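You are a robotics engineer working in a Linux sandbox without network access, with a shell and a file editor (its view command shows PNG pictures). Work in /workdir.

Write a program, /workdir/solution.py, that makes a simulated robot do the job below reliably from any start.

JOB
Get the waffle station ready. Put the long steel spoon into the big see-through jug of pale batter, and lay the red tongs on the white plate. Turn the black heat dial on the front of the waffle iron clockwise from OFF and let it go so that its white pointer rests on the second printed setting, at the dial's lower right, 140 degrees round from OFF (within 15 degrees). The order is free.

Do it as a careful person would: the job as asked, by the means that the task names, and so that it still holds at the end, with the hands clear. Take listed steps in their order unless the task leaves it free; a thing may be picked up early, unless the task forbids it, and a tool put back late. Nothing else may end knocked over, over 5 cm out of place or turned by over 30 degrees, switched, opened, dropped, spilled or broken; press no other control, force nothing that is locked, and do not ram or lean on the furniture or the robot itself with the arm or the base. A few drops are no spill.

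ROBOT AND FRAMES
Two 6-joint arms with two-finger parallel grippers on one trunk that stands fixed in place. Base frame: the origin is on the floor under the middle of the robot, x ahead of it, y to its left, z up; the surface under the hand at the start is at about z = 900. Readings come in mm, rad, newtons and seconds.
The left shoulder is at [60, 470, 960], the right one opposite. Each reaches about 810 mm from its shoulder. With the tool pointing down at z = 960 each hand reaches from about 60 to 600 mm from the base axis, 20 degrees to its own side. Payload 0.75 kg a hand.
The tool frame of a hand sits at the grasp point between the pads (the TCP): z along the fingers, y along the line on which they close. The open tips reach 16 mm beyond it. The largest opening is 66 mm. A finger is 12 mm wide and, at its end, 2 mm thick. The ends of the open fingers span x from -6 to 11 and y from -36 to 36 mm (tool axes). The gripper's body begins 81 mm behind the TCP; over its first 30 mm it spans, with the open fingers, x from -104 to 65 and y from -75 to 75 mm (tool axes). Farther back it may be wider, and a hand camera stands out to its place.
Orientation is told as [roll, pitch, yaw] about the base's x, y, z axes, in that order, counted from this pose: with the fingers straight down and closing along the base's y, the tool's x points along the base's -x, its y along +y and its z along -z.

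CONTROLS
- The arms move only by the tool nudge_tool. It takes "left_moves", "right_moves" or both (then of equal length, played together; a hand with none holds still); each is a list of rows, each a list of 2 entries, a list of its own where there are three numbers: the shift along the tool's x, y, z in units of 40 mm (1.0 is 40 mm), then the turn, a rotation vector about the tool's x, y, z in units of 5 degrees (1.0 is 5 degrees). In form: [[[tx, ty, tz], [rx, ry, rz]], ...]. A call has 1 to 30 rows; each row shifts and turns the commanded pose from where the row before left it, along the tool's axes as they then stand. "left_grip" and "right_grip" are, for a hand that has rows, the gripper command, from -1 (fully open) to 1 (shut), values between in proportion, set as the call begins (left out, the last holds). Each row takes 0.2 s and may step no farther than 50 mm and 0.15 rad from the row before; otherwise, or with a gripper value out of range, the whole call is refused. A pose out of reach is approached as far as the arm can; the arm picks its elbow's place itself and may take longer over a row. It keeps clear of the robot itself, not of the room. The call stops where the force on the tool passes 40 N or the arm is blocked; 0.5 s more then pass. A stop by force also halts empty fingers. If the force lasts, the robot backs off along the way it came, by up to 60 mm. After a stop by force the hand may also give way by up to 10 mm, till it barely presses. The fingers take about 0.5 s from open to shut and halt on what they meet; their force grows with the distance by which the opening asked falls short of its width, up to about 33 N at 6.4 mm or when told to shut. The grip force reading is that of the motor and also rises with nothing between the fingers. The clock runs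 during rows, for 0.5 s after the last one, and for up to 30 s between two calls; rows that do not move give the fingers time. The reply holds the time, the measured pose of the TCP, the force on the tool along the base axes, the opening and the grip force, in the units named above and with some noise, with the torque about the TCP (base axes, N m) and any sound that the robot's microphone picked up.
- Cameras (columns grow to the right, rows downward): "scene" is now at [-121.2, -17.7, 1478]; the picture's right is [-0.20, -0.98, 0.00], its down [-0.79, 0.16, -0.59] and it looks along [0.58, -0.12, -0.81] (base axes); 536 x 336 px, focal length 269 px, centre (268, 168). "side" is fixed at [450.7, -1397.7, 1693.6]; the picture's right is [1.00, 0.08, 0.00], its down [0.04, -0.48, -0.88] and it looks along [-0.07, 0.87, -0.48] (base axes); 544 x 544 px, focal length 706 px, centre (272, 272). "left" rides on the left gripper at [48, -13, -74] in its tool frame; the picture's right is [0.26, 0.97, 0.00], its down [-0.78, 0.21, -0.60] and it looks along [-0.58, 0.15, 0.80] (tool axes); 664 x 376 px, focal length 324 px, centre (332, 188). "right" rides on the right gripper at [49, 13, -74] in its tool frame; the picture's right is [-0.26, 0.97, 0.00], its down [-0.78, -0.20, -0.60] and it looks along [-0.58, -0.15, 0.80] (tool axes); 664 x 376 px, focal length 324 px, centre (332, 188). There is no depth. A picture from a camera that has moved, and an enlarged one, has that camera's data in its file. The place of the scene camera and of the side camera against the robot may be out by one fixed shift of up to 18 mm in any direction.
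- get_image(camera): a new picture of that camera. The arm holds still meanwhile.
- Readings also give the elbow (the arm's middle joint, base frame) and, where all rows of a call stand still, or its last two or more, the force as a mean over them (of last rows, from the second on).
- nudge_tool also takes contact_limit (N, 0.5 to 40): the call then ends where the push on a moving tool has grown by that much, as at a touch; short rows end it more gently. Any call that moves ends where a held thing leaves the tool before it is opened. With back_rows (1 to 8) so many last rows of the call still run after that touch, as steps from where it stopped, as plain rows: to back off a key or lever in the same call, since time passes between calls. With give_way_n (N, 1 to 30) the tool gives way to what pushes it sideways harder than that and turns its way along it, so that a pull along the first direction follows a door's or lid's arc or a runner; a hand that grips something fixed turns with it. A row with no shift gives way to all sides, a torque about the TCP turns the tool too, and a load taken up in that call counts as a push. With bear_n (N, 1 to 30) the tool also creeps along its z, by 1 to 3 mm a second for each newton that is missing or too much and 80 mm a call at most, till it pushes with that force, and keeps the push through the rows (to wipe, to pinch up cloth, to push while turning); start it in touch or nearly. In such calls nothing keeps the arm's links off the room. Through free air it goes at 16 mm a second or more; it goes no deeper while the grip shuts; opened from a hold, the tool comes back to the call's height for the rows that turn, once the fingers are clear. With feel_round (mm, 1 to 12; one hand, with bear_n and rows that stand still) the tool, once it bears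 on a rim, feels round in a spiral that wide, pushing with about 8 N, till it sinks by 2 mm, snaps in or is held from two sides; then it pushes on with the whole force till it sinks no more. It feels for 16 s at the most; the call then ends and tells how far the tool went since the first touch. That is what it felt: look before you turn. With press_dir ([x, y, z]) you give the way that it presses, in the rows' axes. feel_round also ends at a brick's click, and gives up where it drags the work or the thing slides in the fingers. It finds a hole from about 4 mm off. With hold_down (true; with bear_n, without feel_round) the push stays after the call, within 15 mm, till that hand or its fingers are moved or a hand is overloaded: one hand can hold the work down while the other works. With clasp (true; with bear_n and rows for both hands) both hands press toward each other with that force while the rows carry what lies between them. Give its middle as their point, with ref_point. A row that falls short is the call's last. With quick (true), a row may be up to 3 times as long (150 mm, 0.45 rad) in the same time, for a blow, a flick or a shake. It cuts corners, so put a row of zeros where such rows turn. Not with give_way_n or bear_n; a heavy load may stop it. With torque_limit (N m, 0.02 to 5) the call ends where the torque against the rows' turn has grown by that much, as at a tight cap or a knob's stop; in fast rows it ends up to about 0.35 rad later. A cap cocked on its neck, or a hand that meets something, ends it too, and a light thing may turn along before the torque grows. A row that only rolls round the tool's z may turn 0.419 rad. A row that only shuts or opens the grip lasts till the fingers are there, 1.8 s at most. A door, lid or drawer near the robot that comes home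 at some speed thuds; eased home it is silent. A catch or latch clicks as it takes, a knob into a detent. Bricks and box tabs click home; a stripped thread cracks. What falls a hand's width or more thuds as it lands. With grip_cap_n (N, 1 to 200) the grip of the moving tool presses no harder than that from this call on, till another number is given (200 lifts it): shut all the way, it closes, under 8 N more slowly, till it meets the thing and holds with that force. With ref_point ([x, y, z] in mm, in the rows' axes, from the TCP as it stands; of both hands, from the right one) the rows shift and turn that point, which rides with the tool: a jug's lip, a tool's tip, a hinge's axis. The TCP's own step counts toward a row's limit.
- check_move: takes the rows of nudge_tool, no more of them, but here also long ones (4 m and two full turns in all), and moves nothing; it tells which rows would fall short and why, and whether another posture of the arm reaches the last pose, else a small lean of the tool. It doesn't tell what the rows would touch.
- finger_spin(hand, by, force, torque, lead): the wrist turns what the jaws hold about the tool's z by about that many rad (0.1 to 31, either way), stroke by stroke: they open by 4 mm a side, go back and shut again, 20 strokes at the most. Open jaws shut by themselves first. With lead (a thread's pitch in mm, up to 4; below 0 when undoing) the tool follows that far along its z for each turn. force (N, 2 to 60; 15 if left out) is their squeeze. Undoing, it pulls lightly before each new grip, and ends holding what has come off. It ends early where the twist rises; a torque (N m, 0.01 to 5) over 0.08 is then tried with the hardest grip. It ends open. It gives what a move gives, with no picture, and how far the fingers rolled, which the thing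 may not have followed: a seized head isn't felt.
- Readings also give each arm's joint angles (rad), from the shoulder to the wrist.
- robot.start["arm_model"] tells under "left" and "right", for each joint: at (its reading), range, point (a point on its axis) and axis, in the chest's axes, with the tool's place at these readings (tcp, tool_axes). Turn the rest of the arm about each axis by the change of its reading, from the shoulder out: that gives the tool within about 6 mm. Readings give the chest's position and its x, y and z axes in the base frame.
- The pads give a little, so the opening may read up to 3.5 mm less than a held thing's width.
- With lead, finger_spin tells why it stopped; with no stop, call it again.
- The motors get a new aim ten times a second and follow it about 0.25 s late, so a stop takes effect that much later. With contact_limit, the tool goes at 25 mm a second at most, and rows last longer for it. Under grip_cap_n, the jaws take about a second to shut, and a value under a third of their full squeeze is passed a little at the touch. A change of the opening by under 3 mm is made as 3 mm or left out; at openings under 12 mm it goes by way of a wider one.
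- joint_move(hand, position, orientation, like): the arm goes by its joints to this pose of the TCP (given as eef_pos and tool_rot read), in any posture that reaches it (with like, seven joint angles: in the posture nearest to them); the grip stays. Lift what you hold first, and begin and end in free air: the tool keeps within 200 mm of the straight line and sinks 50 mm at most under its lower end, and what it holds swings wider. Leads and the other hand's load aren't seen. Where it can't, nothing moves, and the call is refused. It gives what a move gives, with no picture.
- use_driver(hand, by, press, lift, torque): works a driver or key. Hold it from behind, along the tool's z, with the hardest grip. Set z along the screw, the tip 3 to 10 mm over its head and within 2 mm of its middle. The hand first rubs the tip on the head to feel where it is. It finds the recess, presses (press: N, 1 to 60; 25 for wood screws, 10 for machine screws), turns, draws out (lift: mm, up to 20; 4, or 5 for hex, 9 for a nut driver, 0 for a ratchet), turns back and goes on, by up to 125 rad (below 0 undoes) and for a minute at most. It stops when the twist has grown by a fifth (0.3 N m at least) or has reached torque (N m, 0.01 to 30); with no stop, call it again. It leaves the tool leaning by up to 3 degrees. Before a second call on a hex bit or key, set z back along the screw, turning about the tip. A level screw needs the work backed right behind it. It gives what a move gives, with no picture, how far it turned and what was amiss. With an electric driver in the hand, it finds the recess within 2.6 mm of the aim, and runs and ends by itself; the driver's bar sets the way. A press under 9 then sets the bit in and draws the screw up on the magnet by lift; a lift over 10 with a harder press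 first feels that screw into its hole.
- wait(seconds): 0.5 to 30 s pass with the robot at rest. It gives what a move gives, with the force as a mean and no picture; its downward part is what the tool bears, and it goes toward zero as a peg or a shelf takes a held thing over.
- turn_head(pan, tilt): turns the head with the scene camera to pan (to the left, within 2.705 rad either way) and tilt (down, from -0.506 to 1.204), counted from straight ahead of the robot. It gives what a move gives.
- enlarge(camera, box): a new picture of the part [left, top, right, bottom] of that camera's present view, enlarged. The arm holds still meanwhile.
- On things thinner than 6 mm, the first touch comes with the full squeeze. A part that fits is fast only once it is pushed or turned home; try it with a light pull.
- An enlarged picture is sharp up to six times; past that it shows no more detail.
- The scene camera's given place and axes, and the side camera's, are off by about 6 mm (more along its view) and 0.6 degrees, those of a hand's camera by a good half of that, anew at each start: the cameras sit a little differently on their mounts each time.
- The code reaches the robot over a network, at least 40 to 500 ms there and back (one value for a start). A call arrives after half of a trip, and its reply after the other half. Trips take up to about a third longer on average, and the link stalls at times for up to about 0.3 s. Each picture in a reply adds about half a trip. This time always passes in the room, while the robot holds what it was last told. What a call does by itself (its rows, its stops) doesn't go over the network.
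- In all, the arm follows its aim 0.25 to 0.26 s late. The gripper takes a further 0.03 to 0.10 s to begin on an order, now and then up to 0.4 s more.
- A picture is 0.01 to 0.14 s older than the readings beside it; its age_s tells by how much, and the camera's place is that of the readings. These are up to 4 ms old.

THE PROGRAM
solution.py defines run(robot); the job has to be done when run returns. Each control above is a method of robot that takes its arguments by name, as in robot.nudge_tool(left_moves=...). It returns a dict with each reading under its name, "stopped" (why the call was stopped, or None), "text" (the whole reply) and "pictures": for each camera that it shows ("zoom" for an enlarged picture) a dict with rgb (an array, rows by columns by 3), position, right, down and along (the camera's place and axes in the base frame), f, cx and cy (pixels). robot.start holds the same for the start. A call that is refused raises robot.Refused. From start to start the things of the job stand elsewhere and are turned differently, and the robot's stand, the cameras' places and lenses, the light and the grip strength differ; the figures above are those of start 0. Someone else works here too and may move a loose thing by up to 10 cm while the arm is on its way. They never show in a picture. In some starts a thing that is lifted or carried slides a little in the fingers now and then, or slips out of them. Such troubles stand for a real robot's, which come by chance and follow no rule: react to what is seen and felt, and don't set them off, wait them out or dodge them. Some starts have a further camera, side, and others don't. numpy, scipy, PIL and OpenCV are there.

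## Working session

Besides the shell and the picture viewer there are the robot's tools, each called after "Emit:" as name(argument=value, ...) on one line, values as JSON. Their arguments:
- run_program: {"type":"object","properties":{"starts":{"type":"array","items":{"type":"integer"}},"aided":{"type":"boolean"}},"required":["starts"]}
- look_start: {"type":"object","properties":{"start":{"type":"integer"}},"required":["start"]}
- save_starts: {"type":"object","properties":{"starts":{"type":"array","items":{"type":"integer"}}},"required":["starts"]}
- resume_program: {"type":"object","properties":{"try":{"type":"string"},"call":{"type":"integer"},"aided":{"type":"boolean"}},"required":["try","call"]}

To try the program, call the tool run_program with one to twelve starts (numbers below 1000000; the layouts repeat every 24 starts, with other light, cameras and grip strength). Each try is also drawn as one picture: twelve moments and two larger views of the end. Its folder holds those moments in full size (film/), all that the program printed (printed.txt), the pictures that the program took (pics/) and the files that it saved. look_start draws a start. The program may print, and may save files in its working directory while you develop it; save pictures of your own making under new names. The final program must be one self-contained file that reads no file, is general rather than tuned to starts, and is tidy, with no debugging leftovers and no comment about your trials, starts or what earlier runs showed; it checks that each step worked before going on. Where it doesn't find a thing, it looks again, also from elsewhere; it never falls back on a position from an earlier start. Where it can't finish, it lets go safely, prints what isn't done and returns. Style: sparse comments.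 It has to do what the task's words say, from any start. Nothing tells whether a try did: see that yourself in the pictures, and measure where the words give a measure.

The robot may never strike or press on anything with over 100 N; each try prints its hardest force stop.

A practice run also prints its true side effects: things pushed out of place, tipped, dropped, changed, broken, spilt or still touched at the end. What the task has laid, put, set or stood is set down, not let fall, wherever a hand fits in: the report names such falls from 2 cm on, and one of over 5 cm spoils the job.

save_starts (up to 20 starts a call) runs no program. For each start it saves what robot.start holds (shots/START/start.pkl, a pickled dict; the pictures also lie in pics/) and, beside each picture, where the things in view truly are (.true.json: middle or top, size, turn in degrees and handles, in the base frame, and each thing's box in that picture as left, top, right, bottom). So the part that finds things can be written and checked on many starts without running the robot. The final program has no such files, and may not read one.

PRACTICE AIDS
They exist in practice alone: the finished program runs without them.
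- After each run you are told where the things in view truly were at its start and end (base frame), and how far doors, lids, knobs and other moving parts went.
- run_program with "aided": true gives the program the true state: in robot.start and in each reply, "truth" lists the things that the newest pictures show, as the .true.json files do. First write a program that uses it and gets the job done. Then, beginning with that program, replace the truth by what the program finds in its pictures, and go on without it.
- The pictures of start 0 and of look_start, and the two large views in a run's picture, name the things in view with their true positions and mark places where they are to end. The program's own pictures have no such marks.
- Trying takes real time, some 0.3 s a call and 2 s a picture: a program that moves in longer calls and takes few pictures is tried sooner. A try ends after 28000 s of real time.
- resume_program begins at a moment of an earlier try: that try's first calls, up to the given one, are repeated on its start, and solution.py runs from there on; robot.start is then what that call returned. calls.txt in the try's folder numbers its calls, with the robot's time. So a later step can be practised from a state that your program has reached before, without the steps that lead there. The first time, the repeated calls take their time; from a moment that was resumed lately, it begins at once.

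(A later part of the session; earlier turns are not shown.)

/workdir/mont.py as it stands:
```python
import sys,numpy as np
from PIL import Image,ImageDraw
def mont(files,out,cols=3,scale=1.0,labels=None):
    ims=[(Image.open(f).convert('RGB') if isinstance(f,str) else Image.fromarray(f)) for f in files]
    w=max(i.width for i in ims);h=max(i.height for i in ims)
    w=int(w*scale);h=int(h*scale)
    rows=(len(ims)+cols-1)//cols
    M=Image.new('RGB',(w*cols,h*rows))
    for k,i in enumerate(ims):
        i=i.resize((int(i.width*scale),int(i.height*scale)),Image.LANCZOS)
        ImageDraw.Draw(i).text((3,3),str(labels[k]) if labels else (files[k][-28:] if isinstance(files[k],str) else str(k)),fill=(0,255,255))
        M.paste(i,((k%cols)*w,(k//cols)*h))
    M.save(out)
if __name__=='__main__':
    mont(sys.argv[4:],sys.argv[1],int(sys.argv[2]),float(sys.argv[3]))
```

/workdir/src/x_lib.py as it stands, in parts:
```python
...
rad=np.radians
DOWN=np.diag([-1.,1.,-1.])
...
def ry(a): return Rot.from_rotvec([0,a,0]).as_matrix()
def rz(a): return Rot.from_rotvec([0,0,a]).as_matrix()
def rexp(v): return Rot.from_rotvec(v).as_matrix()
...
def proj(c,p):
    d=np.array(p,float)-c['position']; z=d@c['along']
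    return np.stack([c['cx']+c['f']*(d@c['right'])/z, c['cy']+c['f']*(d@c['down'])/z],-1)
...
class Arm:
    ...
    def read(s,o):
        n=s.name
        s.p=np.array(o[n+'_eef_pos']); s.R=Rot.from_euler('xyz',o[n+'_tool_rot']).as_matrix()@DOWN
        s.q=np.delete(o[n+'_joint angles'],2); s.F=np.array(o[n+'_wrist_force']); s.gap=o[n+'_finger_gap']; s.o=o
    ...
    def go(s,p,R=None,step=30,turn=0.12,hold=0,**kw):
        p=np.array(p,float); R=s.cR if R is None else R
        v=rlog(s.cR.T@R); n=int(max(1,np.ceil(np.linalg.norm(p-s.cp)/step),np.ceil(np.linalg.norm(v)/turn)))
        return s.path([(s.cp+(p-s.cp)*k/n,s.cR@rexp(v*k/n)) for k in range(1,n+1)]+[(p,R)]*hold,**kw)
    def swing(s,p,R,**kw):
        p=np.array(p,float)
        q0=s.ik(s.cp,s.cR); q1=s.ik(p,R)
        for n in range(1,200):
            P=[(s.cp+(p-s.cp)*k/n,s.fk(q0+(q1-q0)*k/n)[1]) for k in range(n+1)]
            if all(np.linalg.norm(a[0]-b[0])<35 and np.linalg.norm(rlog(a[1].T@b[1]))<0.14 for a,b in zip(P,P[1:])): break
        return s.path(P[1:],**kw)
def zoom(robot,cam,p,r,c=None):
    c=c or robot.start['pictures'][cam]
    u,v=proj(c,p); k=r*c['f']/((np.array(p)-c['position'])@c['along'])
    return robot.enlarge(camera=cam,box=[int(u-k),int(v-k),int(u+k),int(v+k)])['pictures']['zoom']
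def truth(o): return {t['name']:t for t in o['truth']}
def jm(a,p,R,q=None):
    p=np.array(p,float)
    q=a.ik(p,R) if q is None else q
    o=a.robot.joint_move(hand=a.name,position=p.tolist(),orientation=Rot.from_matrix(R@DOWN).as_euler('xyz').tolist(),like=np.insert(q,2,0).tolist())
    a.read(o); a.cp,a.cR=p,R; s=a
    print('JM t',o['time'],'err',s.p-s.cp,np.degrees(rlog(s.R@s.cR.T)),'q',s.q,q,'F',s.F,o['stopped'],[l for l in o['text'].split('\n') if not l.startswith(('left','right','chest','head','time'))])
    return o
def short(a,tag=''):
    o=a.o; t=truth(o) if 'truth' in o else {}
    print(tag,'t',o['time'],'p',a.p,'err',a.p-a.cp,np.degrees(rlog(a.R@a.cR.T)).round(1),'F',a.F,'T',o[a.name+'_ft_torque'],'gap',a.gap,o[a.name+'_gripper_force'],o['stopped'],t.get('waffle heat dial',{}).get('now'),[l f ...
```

View /workdir/v/a.png

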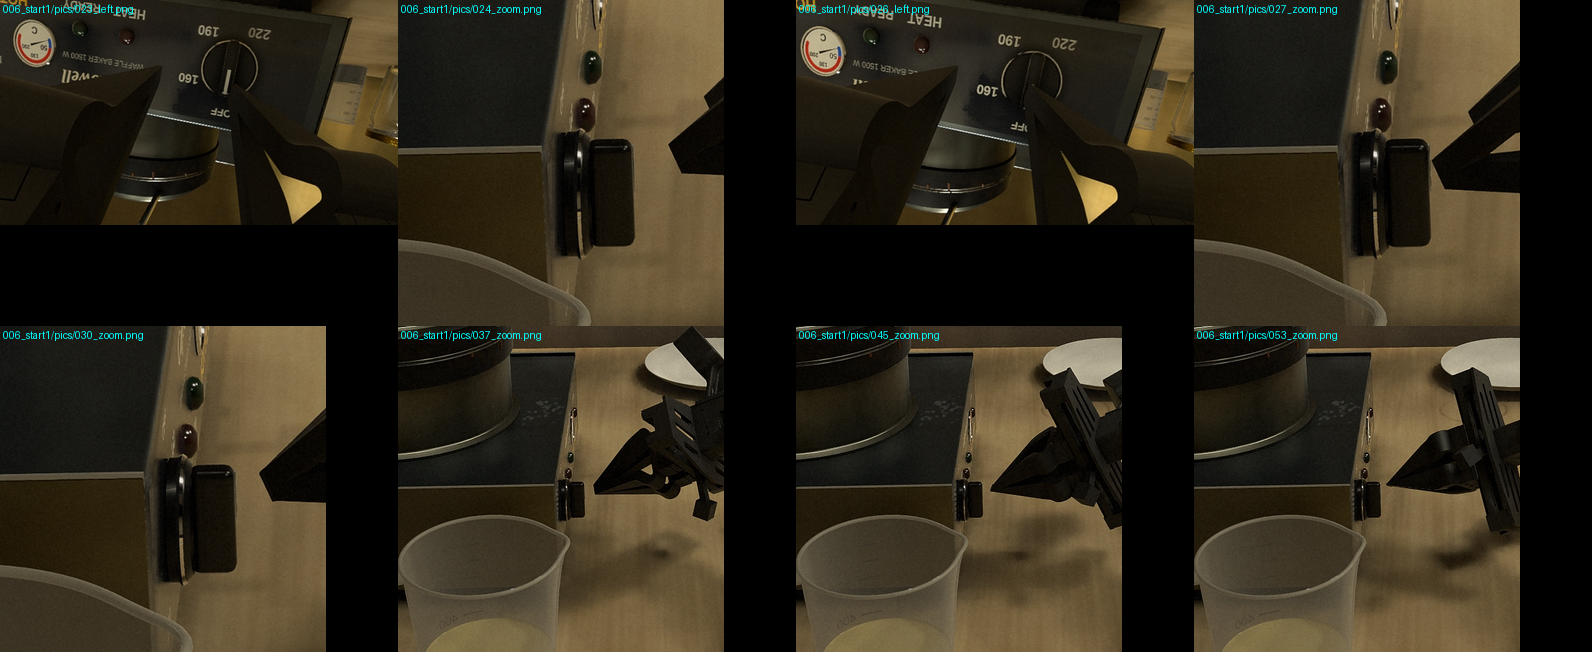

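```bash
cd /workdir; cat > t5.py <<'E'
exec(open('src/x_lib.py').read())
from mont import mont
from scipy.ndimage import map_coordinates
def lines(g,segs):
    out=[]
    for a,b in segs:
        a=np.array(a,float);b=np.array(b,float)
        for rng in (30,5):
            t=(b-a)/np.linalg.norm(b-a); n=np.array([t[1],-t[0]])
            P=a+np.linspace(0,1,30)[:,None]*(b-a); o=np.arange(-rng,rng+.1,.25)
            Q=P[:,None]+o[None,:,None]*n
            v=map_coordinates(g,[Q[...,1]-.5,Q[...,0]-.5],order=1,mode='nearest')
            k=np.argmax(np.gradient(v,axis=1),1); E=Q[np.arange(30),k]
            vx,vy,x0,y0=cv2.fitLine(E.astype(np.float32),cv2.DIST_HUBER,0,.01,.01).ravel()
            d=np.array([vx,vy]);p=np.array([x0,y0]); a=p+d*((a-p)@d); b=p+d*((b-p)@d)
        out.append(np.cross([*a,1],[*b,1]))
    return out
X=lambda a,b:(lambda c:c[:2]/c[2])(np.cross(a,b))
ims=[];res=[];M=[]
for i in range(40):
    d=pickle.load(open(f'shots/{i}/start.pkl','rb')); c=d['pictures']['left']
    R=Rot.from_euler('xyz',d['left_tool_rot']).as_matrix()@DOWN
    M.append(np.r_[R.T@(c['position']-d['left_eef_pos']),R.T@c['right'],R.T@c['down'],R.T@c['along']])
    g=cv2.GaussianBlur(c['rgb'].astype(np.float32).mean(2),(0,0),0.8)
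    L=lines(g,[((110,105),(195,98)),((200,175),(150,280)),((460,165),(530,210)),((435,290),(422,205))])
    m=(g<0.5*np.median(g[60:200,260:400])).astype(np.uint8)
    # short edges
    A0=X(L[0],L[1]); 
    ys,xs=np.nonzero(m[70:140,150:300]); xm=xs.max()+150.5
    ya=X(L[0],[1,0,-xm])[1]; yb=X(L[1],[1,0,-xm])[1]
    S0=lines(g,[((xm,ya+6),(xm,yb-4))])[0]
    ys,xs=np.nonzero(m[110:220,380:480]); k=ys.argmin(); t=np.array([xs[k]+380.,ys[k]+110])
    S1=lines(g,[(t+[-10,19],t+[-3,4])])[0]
    P=[X(L[0],S0),X(L[1],S0),X(L[2],S1),X(L[3],S1),X(L[0],[1,0,-110]),X(L[1],[0,1,-280]),X(L[2],[1,0,-530]),X(L[3],[0,1,-290])]
    res.append(P)
    im=cv2.resize((255*(c['rgb']/255.)**0.6).astype(np.uint8),None,fx=2,fy=2)
    for p in P: cv2.circle(im,tuple((2*p).astype(int)),2,(0,255,0),-1)
    if i<4: ims.append(im[130:430,300:1000])
res=np.array(res); M=np.array(M)
print(np.round(M.mean(0),4).tolist(),M.std(0)); print(np.median(res,0),res.mean(0),res.std(0))
m=M.mean(0)
for p in res.mean(0)[:4]:
    r=m[3:6]*(p[0]-332)/324+m[6:9]*(p[1]-188)/324+m[9:]
    print(m[:3]+r*(16-m[2])/r[2])
np.save('fing.npy',res); np.save('mount.npy',m)
mont(ims,'v/a.png',2,1)
E
python3 t5.py
```

```text
[48.5187, -12.8145, -74.1796, 0.2559, 0.9667, -0.0003, -0.7758, 0.2052, -0.5966, -0.5767, 0.1529, 0.8025] [0.76 0.77 0.17 0.   0.   0.   0.   0.   0.   0.   0.   0.  ]
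[[228.68  93.22]
 [226.56 124.55]
 [442.63 146.27]
 [427.26 171.4 ]
 [110.   105.1 ]
 [146.81 280.  ]
 [530.   197.85]
 [449.42 290.  ]] [[232.67  91.07]
 [230.09  79.72]
 [439.39 143.2 ]
 [432.27 160.43]
 [110.   104.39]
 [146.68 280.  ]
 [530.   205.26]
 [448.17 290.  ]] [[ 16.59  12.89]
 [ 14.87 243.98]
 [ 18.52  16.41]
 [ 32.54  54.75]
 [  0.    14.57]
 [ 14.62   0.  ]
 [  0.    52.33]
 [ 10.79   0.  ]]
[  9.63 -31.65  16.  ]
[ 12.71 -32.59  16.  ]
[ 9.33 32.53 16.  ]
[ 2.91 33.12 16.  ]
```

View /workdir/v/a.png

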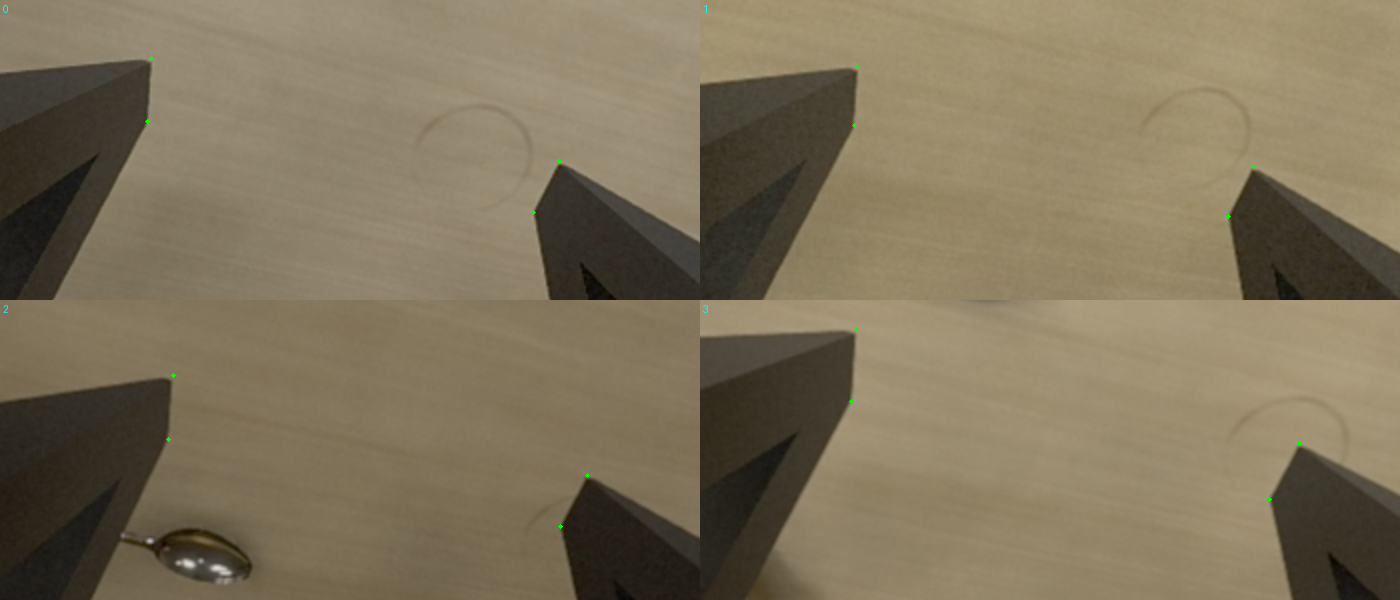

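```bash
cd /workdir; cat > t6.py <<'E'
exec(open('src/x_lib.py').read())
from scipy.optimize import least_squares
res=np.load('fing.npy'); m=np.load('mount.npy')
ok=(np.abs(res-res[:,:1]-np.median(res-res[:,:1],0)).max((1,2))<22)&(np.abs(np.linalg.norm(res[:,0]-res[:,1],axis=1)-31)<4)&(np.abs(np.linalg.norm(res[:,2]-res[:,3],axis=1)-29)<4)
idx=np.nonzero(ok)[0]; print(len(idx))
C=[]
for i in idx:
    d=pickle.load(open(f'shots/{i}/start.pkl','rb')); c=d['pictures']['left']
    R=Rot.from_euler('xyz',d['left_tool_rot']).as_matrix()@DOWN
    C.append(dict(c,position=R.T@(c['position']-d['left_eef_pos']),right=R.T@c['right'],down=R.T@c['down'],along=R.T@c['along']))
def model(g):
    xa,xb,ya,yb,ux,uy,lx,ly,zb=g
    return [(np.array([xa,s*ya,16]),np.array([xb,s*yb,zb]),np.array([ux,s*uy,-14]),np.array([lx,s*ly,-14])) for s in (-1,1)]
def f(v):
    g=v[:9]; T=v[9:].reshape(-1,6); out=[]
    for c,t,P in zip(C,T,res[idx]):
        Q=rexp(t[3:]/57.3); c=dict(c,position=c['position']+t[:3],right=Q@c['right'],down=Q@c['down'],along=Q@c['along'])
        for k,(A,B,U,L) in enumerate(model(g)):
            a,b,u,l=proj(c,[A,B,U,L])
            out+=[*(a-P[2*k]),*(b-P[2*k+1])]
            for p0,p1,q in ((a,u,P[4+2*k]),(b,l,P[5+2*k])):
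                e=(p1-p0)/np.linalg.norm(p1-p0); out.append(e[0]*(q-p0)[1]-e[1]*(q-p0)[0])
        out+=[*(t[:3]/3*.5),*(t[3:]/.3*.5)]
    out+=[(g[7]-g[3]-1.6)*.5,(g[8]-16)*.5]
    return np.array(out)
r=least_squares(f,np.r_[9.3,0,33,33,15,47,-12,35,16,np.zeros(6*len(idx))],loss='soft_l1')
print(r.x[:9],np.std(r.fun)); T=r.x[9:].reshape(-1,6); print(T.mean(0),T.std(0),np.abs(T).max(0))
E
python3 t6.py; cat > t7.py <<'E'
exec(open('src/x_lib.py').read())
import json
from mont import mont
def load(p):
    c={k:(np.array(v) if isinstance(v,list) else v) for k,v in json.load(open(p+'.json')).items()}; c['rgb']=cv2.imread(p+'.png')[...,::-1].copy(); return c
def panel(c,d,x,ys=(60,-230),zs=(60,-60),res=0.2):
    Z,Y=np.meshgrid(np.arange(zs[0],zs[1],-res),np.arange(ys[0],ys[1],-res),indexing='ij')
    uv=proj(c,np.stack([0*Y+x,Y,Z],-1)+d).astype(np.float32)-0.5
    im=cv2.remap(c['rgb'],uv[...,0],uv[...,1],cv2.INTER_CUBIC)
    im=(255*(im/255.)**0.7).astype(np.uint8)
    for y in range(ys[0],ys[1],-10):
        for z in range(zs[0],zs[1],-10): cv2.circle(im,(int((ys[0]-y)/res),int((zs[0]-z)/res)),1+(y*z==0),(0,255,0),-1)
    return im
if __name__=='__main__':
    D=pickle.load(open('runs/005_start5/D.pkl','rb')); d=np.array([539,31,964.])
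    mont([panel(D['panel'],d,8),panel(D['hand'][30][2],d,8)],'v/a.png',1,1)
E
python3 t7.py
```

```text
30
[  8.03  -1.87  32.72  32.39  14.28  45.22 -11.88  35.05  15.27] 0.28916808309651565
[ 0.02 -0.02  0.19  0.07 -0.   -0.19] [2.67 2.47 2.62 0.15 0.15 0.18] [7.11 5.   5.08 0.47 0.54 0.56]
```

View /workdir/v/a.png

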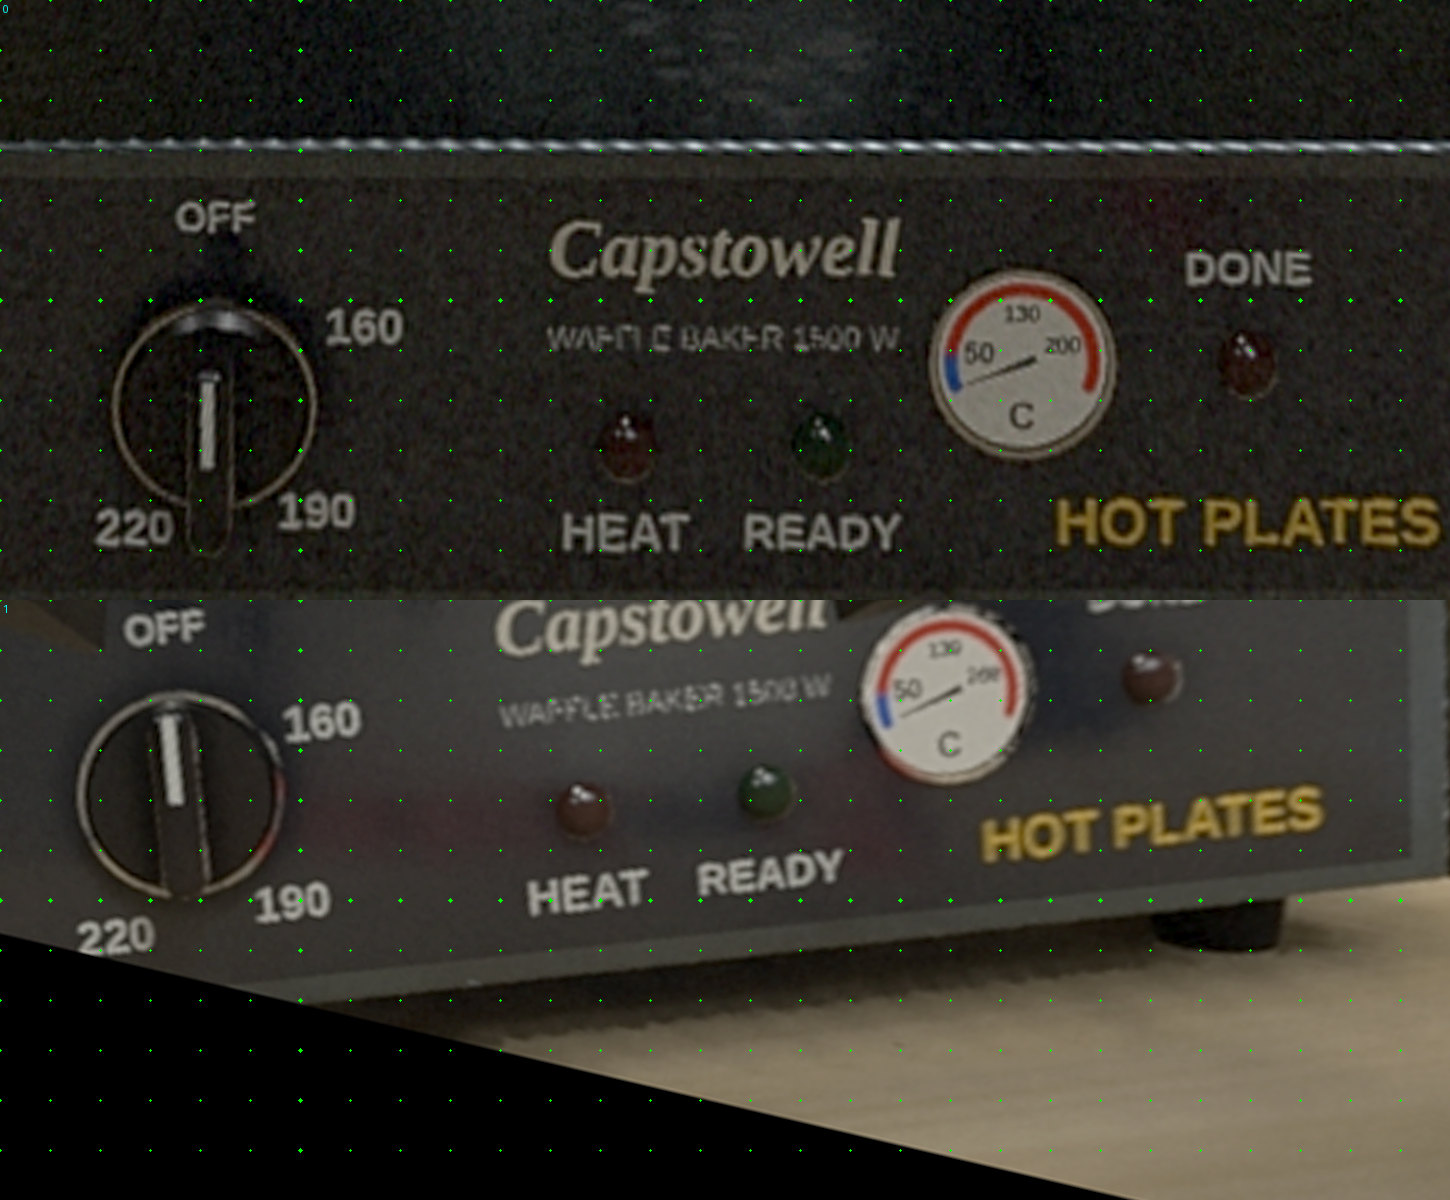

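```bash
cd /workdir; cat > src/x4.py <<'E'
TIP=np.array([3,0,16.])
def run(robot):
    a=Arm(robot,'left'); T=truth(robot.start)
    s=T['spoon']; u=rz(rad(s['yaw']))[:,0]; g=np.array(s['centre'])-u*60; g[2]=900
    be=rad(25)
    z=u*np.sin(be)-[0,0,np.cos(be)]; x=u*np.cos(be)+[0,0,np.sin(be)]
    R=np.c_[x,np.cross(z,x),z]
    jm(a,g+[0,0,80]-R@TIP,R)
    a.go(g+[0,0,20]-R@TIP,grip=-0.3,log=False); short(a)
    robot.get_image(camera='left')
    a.go(g+[0,0,-20]-R@TIP,step=3,contact_limit=8,log=False); a.cp,a.cR=a.p,a.R; short(a,'touch')
    zoom(robot,'side',g,60)
    a.go(a.cp+[0,0,-1],grip=1,hold=3,log=False); short(a,'grip')
    robot.get_image(camera='left'); zoom(robot,'side',g,60)
    a.go(a.cp+[0,0,50],step=10,log=False); short(a,'lift'); o=robot.get_image(camera='left'); print(truth(o).get('spoon'))
    zoom(robot,'side',g+[0,0,30]+u*60,120)
    a.go(a.cp+[0,0,170],log=False)
    j=T['batter jug']; jc=np.array(j['centre'])-rz(rad(j['yaw']))[:,0]*16; jc[2]=900
    az=np.arctan2(jc[1]-470,jc[0]-60); lean=rad(12)
    Rj=rz(az)@ry(-(np.pi/2-be-lean))@DOWN
    us=np.array([np.cos(be),0,np.sin(be)]); END=TIP+us*154
    back=rz(az)[:,0]
    a.swing(jc-back*150+[0,0,175]-Rj@END,Rj,log=False); short(a,'up')
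    a.go(jc+[0,0,175]-Rj@END,log=False); short(a,'over'); o=robot.get_image(camera='left'); print(truth(o).get('spoon'))
    zoom(robot,'scene',jc+[0,0,150],200);zoom(robot,'side',jc+[0,0,150],200)
    a.go(jc-back*10+[0,0,40]-Rj@END,step=15,log=False); short(a,'in')
    a.go(jc-back*10+[0,0,-5]-Rj@END,step=3,contact_limit=5,log=False); a.cp,a.cR=a.p,a.R; short(a,'touch'); print(a.p+a.R@END,jc)
    zoom(robot,'scene',jc+[0,0,100],130);zoom(robot,'side',jc+[0,0,100],130); print(truth(robot.get_image(camera='left')).get('spoon'))
    a.go(a.cp,grip=0.2,hold=3,log=False); short(a,'open')
    a.go(a.cp-a.cR[:,2]*60,step=8,log=False); short(a,'back')
    zoom(robot,'scene',jc+[0,0,100],130)
    a.go(a.cp+[-50,0,80],log=False)
    a=Arm(robot,'right'); t=T['tongs']; u=rz(rad(t['yaw']))[:,0]; g=np.array(t['handles'][0]); g[2]=900
    R=rz(rad(t['yaw']))@DOWN
    jm(a,g+[0,0,80]-R@TIP,R); robot.get_image(camera='right')
    a.go(g+[0,0,6]-R@TIP,step=10,log=False); short(a); robot.get_image(camera='right')
    for gr in [-0.3,0,0.3,1]:
        a.go(a.cp,grip=gr,hold=2,log=False); short(a,'grip')
    robot.get_image(camera='right'); zoom(robot,'scene',g,130)
    a.go(a.cp+[0,0,60],step=10,log=False); short(a,'lift'); print(truth(robot.get_image(camera='right')).get('tongs'))
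    zoom(robot,'side',g+[0,0,60],160)
    p=np.array(T['side plate']['centre'])-u*20; p[2]=966
    a.go(p-R@TIP,log=False); a.go(a.cp+[0,0,-20],log=False)
    a.go(a.cp+[0,0,-40],step=3,contact_limit=5,log=False); a.cp,a.cR=a.p,a.R; short(a,'touch')
    zoom(robot,'scene',p-[0,0,40],130)
    for gr in [0.3,0,-0.3,-1]:
        a.go(a.cp,grip=gr,hold=2,log=False); short(a,'open')
    a.go(a.cp+[0,0,100],step=10,log=False)
    zoom(robot,'scene',p-[0,0,40],130)
E
sed -i "s/o\['stopped'\],t.get/str(o['stopped'])[:60],t.get/; s/'left joints','right joints'/'left joints','right joints','stopped'/" src/x_lib.py
cat src/x_lib.py src/x4.py > solution.py
```

```text
(no output)
```

Emit:
run_program(starts=[1], aided=true)

```text
start 1: the program crashed; ended at 22 s after 17 calls; force stops 0; side effects: none; picture: runs/007_start1/film.png
truly, at the start (base frame, mm): spoon middle [390.0, 195.0, 909.0], turned 66.0 degrees; batter jug middle [592.0, 273.0, 973.0], turned 17.0 degrees; tongs middle [300.0, -151.0, 915.0], turned -123.0 degrees; side plate middle [361.0, -463.0, 910.0], turned -11.0 degrees; waffle heat dial middle [532.0, 31.0, 964.0], turned to 0.0 degrees (shut 0.0, open 210.0); blender speed dial middle [650.0, 721.0, 1066.0], turned to 0.0 degrees (shut 0.0, open 120.0)
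truly, at the end (base frame, mm): spoon middle [397.0, 193.0, 909.0], turned 68.0 degrees; batter jug middle [592.0, 273.0, 973.0], turned 17.0 degrees; tongs middle [300.0, -151.0, 915.0], turned -123.0 degrees; side plate middle [361.0, -463.0, 910.0], turned -11.0 degrees; waffle heat dial middle [532.0, 31.0, 964.0], turned to 0.0 degrees (shut 0.0, open 210.0); jar lid middle [768.0, 342.0, 1026.0], turned 125.0 degrees; jar mug middle [758.0, 356.0, 964.0], turned 125.0 degrees; waffle iron lid middle [711.0, -68.0, 1127.0], turned to -0.0 degrees (shut 0.0, open 86.0); measuring jug middle [858.0, 276.0, 961.0], turned -121.0 degrees; pastry brush middle [937.0, -7.0, 1219.0], turned 12.0 degrees; waffle iron middle [742.0, -68.0, 1040.0], turned -90.0 degrees; steel dish middle [902.0, -48.0, 1200.0], turned -90.0 degrees; butter lump middle [897.0, -71.0, 1210.0], turned -90.0 degrees
truly, parts that move: waffle heat dial turns from 0 (shut) to 210 (open) degrees: 0 at the start, 0 to 0 on the way, 0 at the end; blender speed dial turns from 0 (shut) to 120 (open) degrees: 0 at the start, 0 to 0 on the way, 0 at the end; top counter unit drawer slides from 0 (shut) to 475 (open) mm: 0 at the start, 0 to 0 on the way, 0 at the end; waffle iron lid turns from 0 (shut) to 86 (open) degrees: -0 at the start, -0 to -0 on the way, -0 at the end; second counter unit drawer slides from 0 (shut) to 475 (open) mm: 0 at the start, 0 to 0 on the way, 0 at the end
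JM t 2.0 err [-1.54  3.17 -5.33] [0.49 0.86 0.67] q [ 0.99  0.5   1.16 -0.36  1.74 -1.  ] [ 1.    0.49  1.15 -0.37  1.74 -1.01] F [-12.3  18.2  -5.2] None []
 t 3.2 p [362.6 131.6 931. ] err [ 0.86  0.07 -2.23] [ 0.3  0.1 -0.2] F [ 2.5 -2.6  5.5] T [0.24, 0.0, 0.0] gap 42.9 0.1 None 0.0 []
touch t 6.5 p [360.8 132.1 910.7] err [0. 0. 0.] [0. 0. 0.] F [-8.5 11.8 -3. ] T [-0.25, -0.22, -0.12] gap 42.9 0.0 stopped in row 10 (left hand): the force on the tool changed 0.0 []
grip t 8.8 p [359.6 132.7 911.8] err [-1.2  0.6  2.1] [0.3 0.3 0.2] F [-4.   6.4 -1.4] T [-0.22, -0.21, -0.18] gap 0.0 16.9 None 0.0 []
lift t 11.5 p [359.  134.1 944.2] err [ -1.8   2.  -15.5] [1.9 1.6 0.4] F [-0.6  0.8 -8.2] T [-0.26, -0.16, -0.11] gap 0.0 16.6 None 0.0 []
{'name': 'spoon', 'centre': [397.0, 193.0, 909.0], 'size': [189.0, 39.0, 18.0], 'yaw': 68.0, 'tilt': 0, 'foot_top_z': [900.0, 918.0], 'handles': [[388.0, 169.0, 908.0]]}
up t 18.7 p [ 460.7  316.2 1211.5] err [  4.13   0.99 -26.16] [ 0.4  1.6 -0.2] F [12.7 -6.7 10.1] T [0.21, 0.26, -0.01] gap 0.0 16.5 None 0.0 []
over t 20.6 p [ 594.1  263.  1217.8] err [ -2.2    2.33 -19.86] [-0.3  0.7  0. ] F [-19.3   6.3 -15.5] T [-0.04, -0.21, 0.02] gap 0.0 16.5 None 0.0 []
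{'name': 'spoon', 'centre': [397.0, 193.0, 909.0], 'size': [189.0, 39.0, 18.0], 'yaw': 68.0, 'tilt': 0, 'foot_top_z': [900.0, 918.0], 'handles': [[388.0, 169.0, 908.0]]}
Traceback (most recent call last):
  File "solution.py", line 95, in run
    zoom(robot,'scene',jc+[0,0,150],200);zoom(robot,'side',jc+[0,0,150],200)
                                         ~~~~^^^^^^^^^^^^^^^^^^^^^^^^^^^^^^^
  File "solution.py", line 59, in zoom
    return robot.enlarge(camera=cam,box=[int(u-k),int(v-k),int(u+k),int(v+k)])['pictures']['zoom']
           ~~~~~~~~~~~~~^^^^^^^^^^^^^^^^^^^^^^^^^^^^^^^^^^^^^^^^^^^^^^^^^^^^^^
Refused: -53 is not a number from 0 to 544
```

```bash
cd /workdir; python3 mont.py v/a.png 3 0.75 $(ls runs/007_start1/pics/*.png | tail -n +5 | head -6)
```

```text
(no output)
```

View /workdir/v/a.png

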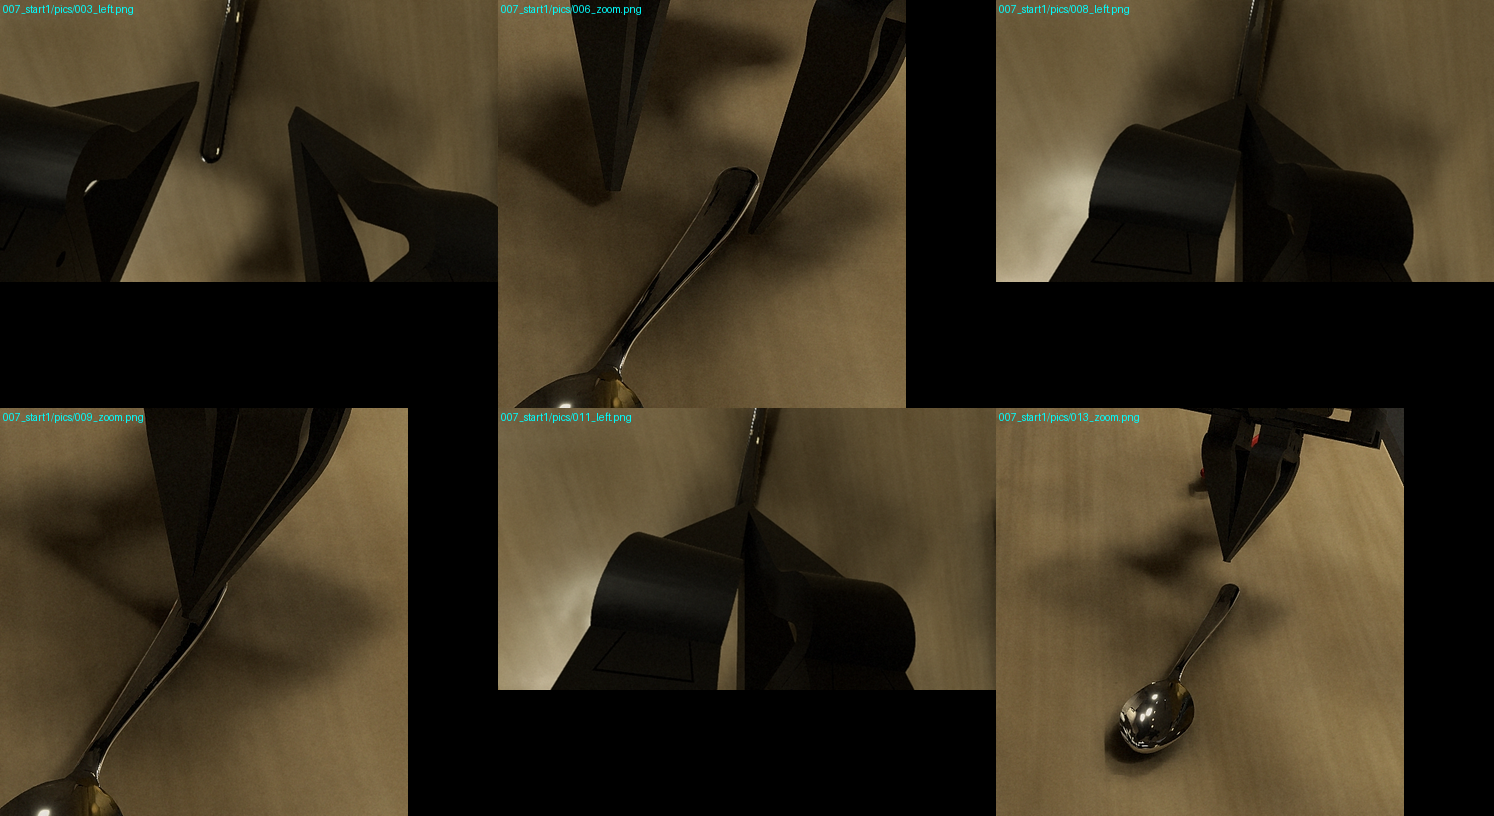

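```bash
cd /workdir; cat > t8.py <<'E'
from t7 import *
def plane(c,o,u,v,us,vs,res=0.2,grid=10):
    V,U=np.meshgrid(np.arange(vs[1],vs[0],-res),np.arange(us[0],us[1],res),indexing='ij')
    uv=proj(c,np.array(o)+U[...,None]*u+V[...,None]*np.array(v)).astype(np.float32)-0.5
    im=cv2.remap(c['rgb'],uv[...,0],uv[...,1],cv2.INTER_CUBIC)
    im=(255*(im/255.)**0.8).astype(np.uint8)
    for a in range(us[0],us[1],grid):
        for b in range(vs[0],vs[1],grid): cv2.circle(im,(int((a-us[0])/res),int((vs[1]-b)/res)),1+(a*b==0)+(a%50==0 and b%50==0),(0,255,0),-1)
    return im
if __name__=='__main__':
    c=load('runs/003_start0/pics/004_zoom'); R=rz(rad(-73))
    D=pickle.load(open('runs/005_start5/D.pkl','rb')); R5=rz(rad(-179))
    ims=[plane(c,[264,119,900],R[:,0],[0,0,1],(-140,140),(-20,40)),plane(D['scene'][1],[333,164,912],R5[:,0],R5[:,1],(-140,140),(-40,20))]
    D=pickle.load(open('runs/005_start21/D.pkl','rb'))
    c=load('runs/003_start0/pics/005_zoom'); R=rz(rad(-65))
    ims.append(plane(c,[415,-139,915],R[:,0],R[:,1],(-170,180),(-90,50),res=.25))
    c=load('runs/003_start0/pics/011_zoom')
    ims.append(plane(c,[415,-139,915],R[:,0],R[:,1],(-170,180),(-90,50),res=.25))
    cv2.imwrite('v/a.png',np.vstack(ims)[...,::-1])
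E
python3 t8.py
```

```text
(no output)
```

View /workdir/v/a.png

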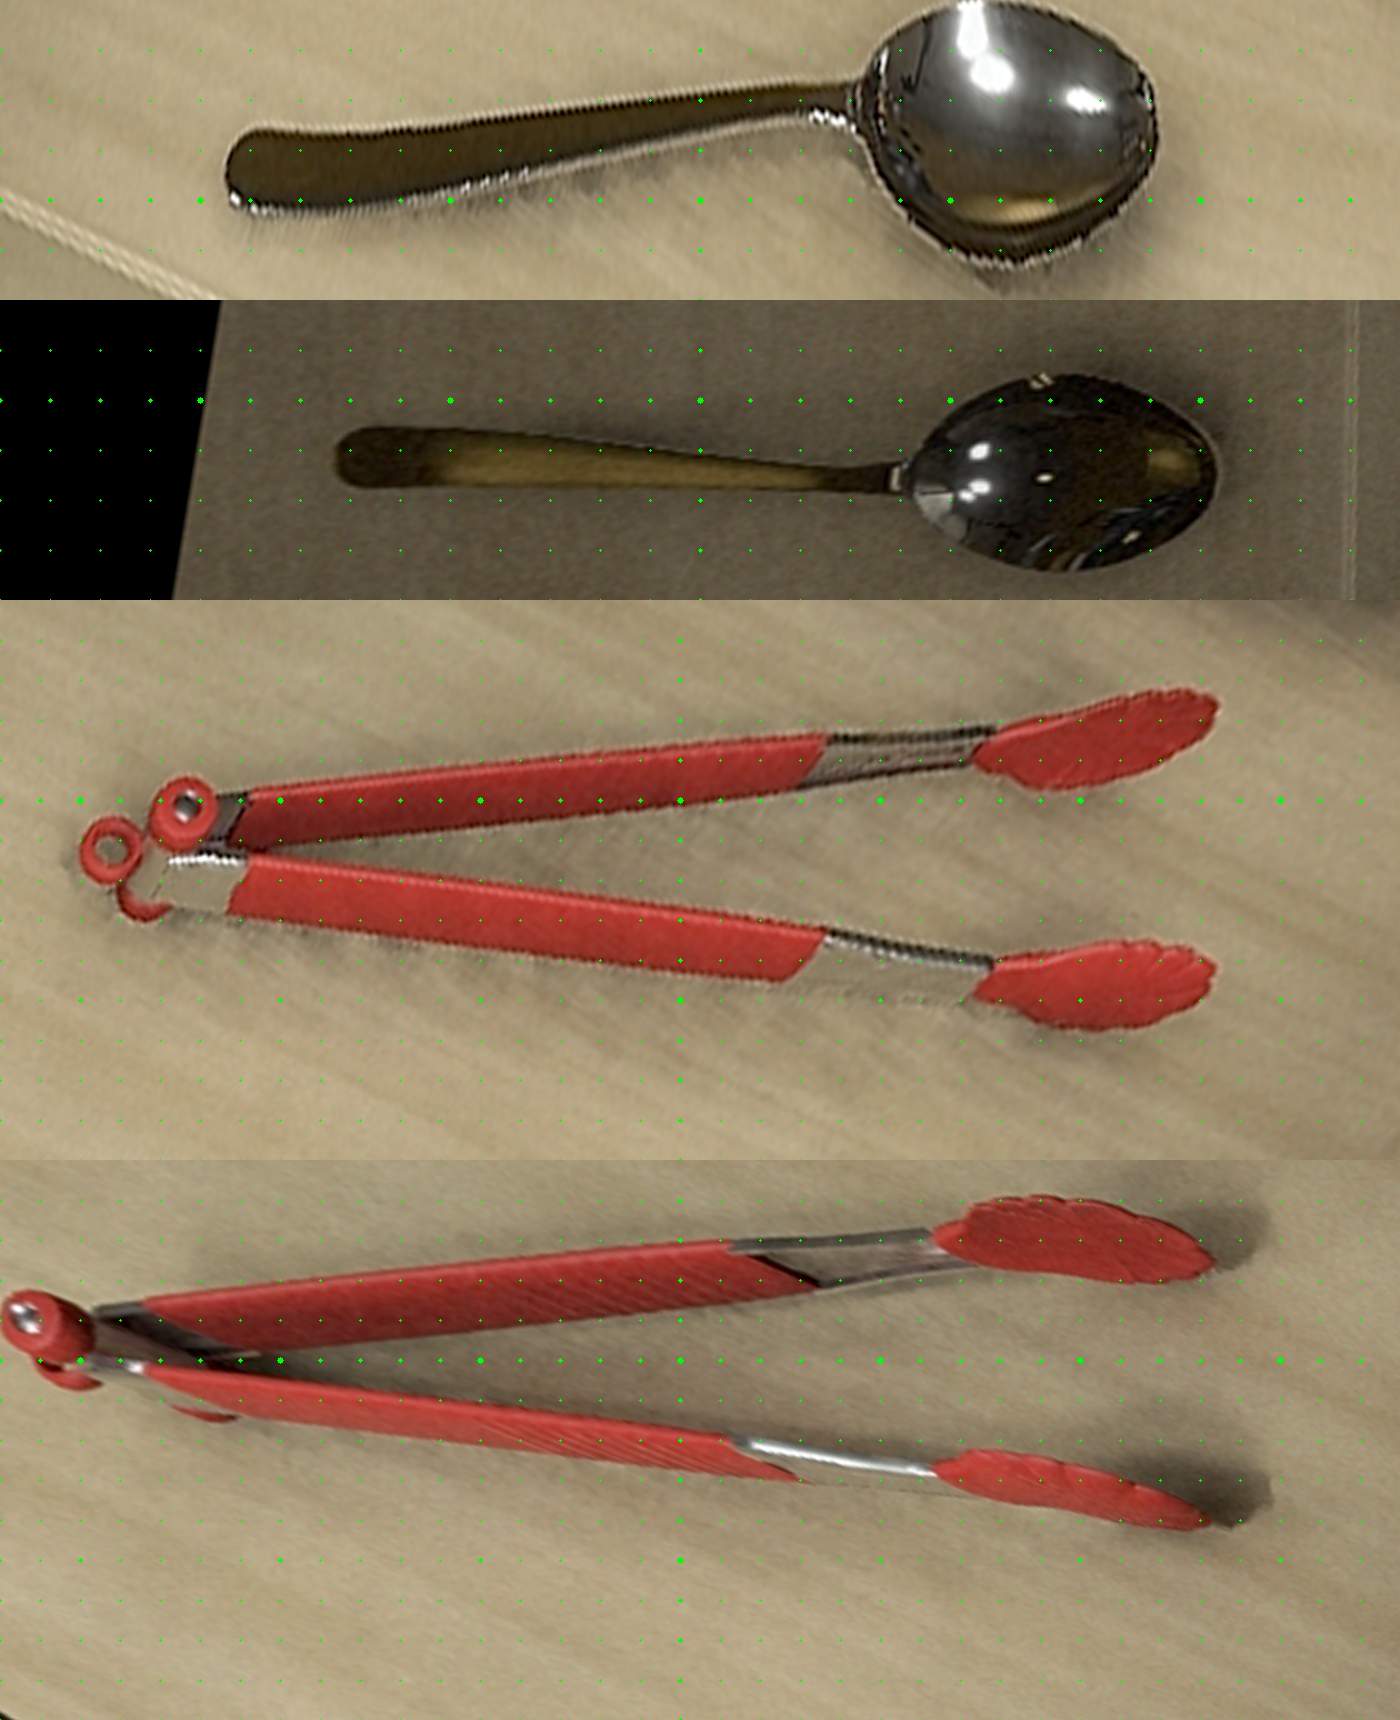

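```bash
cd /workdir; python3 - <<'E'
s=open('src/x4.py').read()
s=s.replace("-u*60; g[2]=900","-u*38+[-9,4,0]; g[2]=900").replace("rad(25)","rad(30)").replace("grip=-0.3,log","grip=0.1,log").replace("a.go(a.cp+[0,0,-1],grip=1","a.go(a.cp+[0,0,-5],log=False); short(a,'press'); a.go(a.cp,grip=1").replace("us*154","us*132")
open('src/x4.py','w').write(s)
s=open('src/x_lib.py').read()
s=s.replace("box=[int(u-k),int(v-k),int(u+k),int(v+k)]","box=[max(0,int(u-k)),max(0,int(v-k)),min(c['rgb'].shape[1],int(u+k)),min(c['rgb'].shape[0],int(v+k))]")
open('src/x_lib.py','w').write(s)
E
cat src/x_lib.py src/x4.py > solution.py
```

```text
(no output)
```

Emit:
run_program(starts=[1], aided=true)

```text
start 1: the program crashed; ended at 38 s after 28 calls; force stops 0; side effects: none; picture: runs/008_start1/film.png
truly, at the start (base frame, mm): spoon middle [390.0, 195.0, 909.0], turned 66.0 degrees; batter jug middle [592.0, 273.0, 973.0], turned 17.0 degrees; tongs middle [300.0, -151.0, 915.0], turned -123.0 degrees; side plate middle [361.0, -463.0, 910.0], turned -11.0 degrees; waffle heat dial middle [532.0, 31.0, 964.0], turned to 0.0 degrees (shut 0.0, open 210.0); blender speed dial middle [650.0, 721.0, 1066.0], turned to 0.0 degrees (shut 0.0, open 120.0)
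truly, at the end (base frame, mm): spoon middle [319.0, 141.0, 909.0], turned 68.0 degrees; batter jug middle [584.0, 266.0, 973.0], turned 14.0 degrees; tongs middle [300.0, -151.0, 915.0], turned -123.0 degrees; side plate middle [361.0, -463.0, 910.0], turned -11.0 degrees; waffle heat dial middle [532.0, 31.0, 964.0], turned to 0.0 degrees (shut 0.0, open 210.0); jar lid middle [768.0, 342.0, 1026.0], turned 125.0 degrees; jar mug middle [758.0, 356.0, 964.0], turned 125.0 degrees; waffle iron lid middle [711.0, -68.0, 1127.0], turned to -0.0 degrees (shut 0.0, open 86.0); measuring jug middle [858.0, 276.0, 961.0], turned -121.0 degrees
truly, parts that move: waffle heat dial turns from 0 (shut) to 210 (open) degrees: 0 at the start, 0 to 0 on the way, 0 at the end; blender speed dial turns from 0 (shut) to 120 (open) degrees: 0 at the start, 0 to 0 on the way, 0 at the end; top counter unit drawer slides from 0 (shut) to 475 (open) mm: 0 at the start, 0 to 0 on the way, 0 at the end; waffle iron lid turns from 0 (shut) to 86 (open) degrees: -0 at the start, -0 to -0 on the way, -0 at the end; second counter unit drawer slides from 0 (shut) to 475 (open) mm: 0 at the start, 0 to 0 on the way, 0 at the end
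[-0.4 -0.1  4.5] [ 0.1  0.1 -0.1] F [ 2.  -4.1  4. ] T [0.28, 0.03, 0.07] gap 0.0 16.8 None 0.0 []
lift t 12.7 p [358.5 158.  938. ] err [ -2.1   2.7 -15.3] [ 1.9  1.5 -0.1] F [-0.7  0.1 -7.9] T [-0.27, -0.18, -0.12] gap 0.0 16.4 None 0.0 []
{'name': 'spoon', 'centre': [319.0, 141.0, 909.0], 'size': [189.0, 39.0, 18.0], 'yaw': 68.0, 'tilt': 17, 'foot_top_z': [894.0, 924.0], 'handles': [[309.0, 116.0, 909.0]]}
up t 19.6 p [ 457.6  315.3 1211.3] err [ 4.27 -1.18 -5.75] [ 0.5  1.6 -0.2] F [13.9 -5.7 11.1] T [0.21, 0.23, 0.0] gap 0.0 16.4 None 0.0 []
over t 21.6 p [ 591.1  263.5 1213.8] err [-1.96  1.56 -3.25] [-0.1  0.8  0.2] F [-21.5   7.6 -17.4] T [-0.05, -0.26, 0.05] gap 0.0 16.9 None 0.0 []
{'name': 'spoon', 'centre': [319.0, 141.0, 909.0], 'size': [189.0, 39.0, 18.0], 'yaw': 68.0, 'tilt': 17, 'foot_top_z': [894.0, 924.0], 'handles': [[309.0, 116.0, 909.0]]}
in t 25.8 p [ 587.1  264.8 1065.1] err [  3.36  -0.77 -16.95] [0.5 2.4 0.1] F [21.1 -6.8  4.6] T [0.05, 0.27, -0.04] gap 0.0 16.1 None 0.0 []
touch t 30.0 p [ 584.9  265.1 1037.4] err [0. 0. 0.] [0. 0. 0.] F [-3.8  2.4 -3.5] T [-0.11, -0.1, -0.03] gap 0.0 16.8 stopped in row 15 (left hand): the force on the tool changed 0.0 []
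[566.22 270.86 895.61] [576.7  268.32 900.  ]
{'name': 'spoon', 'centre': [319.0, 141.0, 909.0], 'size': [189.0, 39.0, 18.0], 'yaw': 68.0, 'tilt': 17, 'foot_top_z': [894.0, 924.0], 'handles': [[309.0, 116.0, 909.0]]}
open t 33.1 p [ 585.   265.7 1038.5] err [0.1 0.6 1.1] [0.  0.  0.2] F [1.6 0.7 1.7] T [-0.12, 0.21, -0.05] gap 25.7 0.1 None 0.0 []
back t 35.6 p [ 548.5  281.2 1070.1] err [ 4.54 -0.11 -8.05] [0.5 0.7 0. ] F [17.  -7.2  2.4] T [-0.12, -0.29, 0.0] gap 26.0 0.0 None 0.0 []
Traceback (most recent call last):
  File "solution.py", line 105, in run
    jm(a,g+[0,0,80]-R@TIP,R); robot.get_image(camera='right')
    ~~^^^^^^^^^^^^^^^^^^^^^^
  File "solution.py", line 64, in jm
    o=a.robot.joint_move(hand=a.name,position=p.tolist(),orientation=Rot.from_matrix(R@DOWN).as_euler('xyz').tolist(),like=np.insert(q,2,0).tolist())
Refused: it found no way there; nothing moved
```

```bash
cd /workdir; head -5 runs/008_start1/printed.txt | cut -c1-200; python3 mont.py v/a.png 3 0.5 $(ls runs/008_start1/pics/*.png | tail -n +5 | head -3)
```

```text
JM t 2.0 err [-1.83  3.   -5.36] [0.77 0.69 0.64] q [ 1.    0.46  1.25 -0.43  1.74 -0.99] [ 1.    0.46  1.24 -0.44  1.73 -1.  ] F [-11.6  17.   -4.3] None []
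 t 3.2 p [361.8 154.5 930.7] err [ 0.57 -0.1  -1.66] [0.2 0.2 0.1] F [ 2.4 -2.4  5.5] T [0.23, 0.01, 0.02] gap 29.9 0.1 None 0.0 []
touch t 6.7 p [360.6 155.3 908.3] err [0. 0. 0.] [0. 0. 0.] F [-5.6  7.5 -1.7] T [-0.25, -0.21, -0.15] gap 29.9 0.0 stopped in row 11 (left hand): the force on the tool changed 0.0 []
press t 8.2 p [360.4 155.1 908.3] err [-0.2 -0.2  5. ] [ 0.   0.  -0.1] F [ 2.6 -3.5  4.2] T [0.33, 0.02, 0.03] gap 29.9 0.0 None 0.0 []
grip t 10.0 p [360.2 155.2 907.8] err [-0.4 -0.1  4.5] [ 0.1  0.1 -0.1] F [ 2.  -4.1  4. ] T [0.28, 0.03, 0.07] gap 0.0 16.8 None 0.0 []
```

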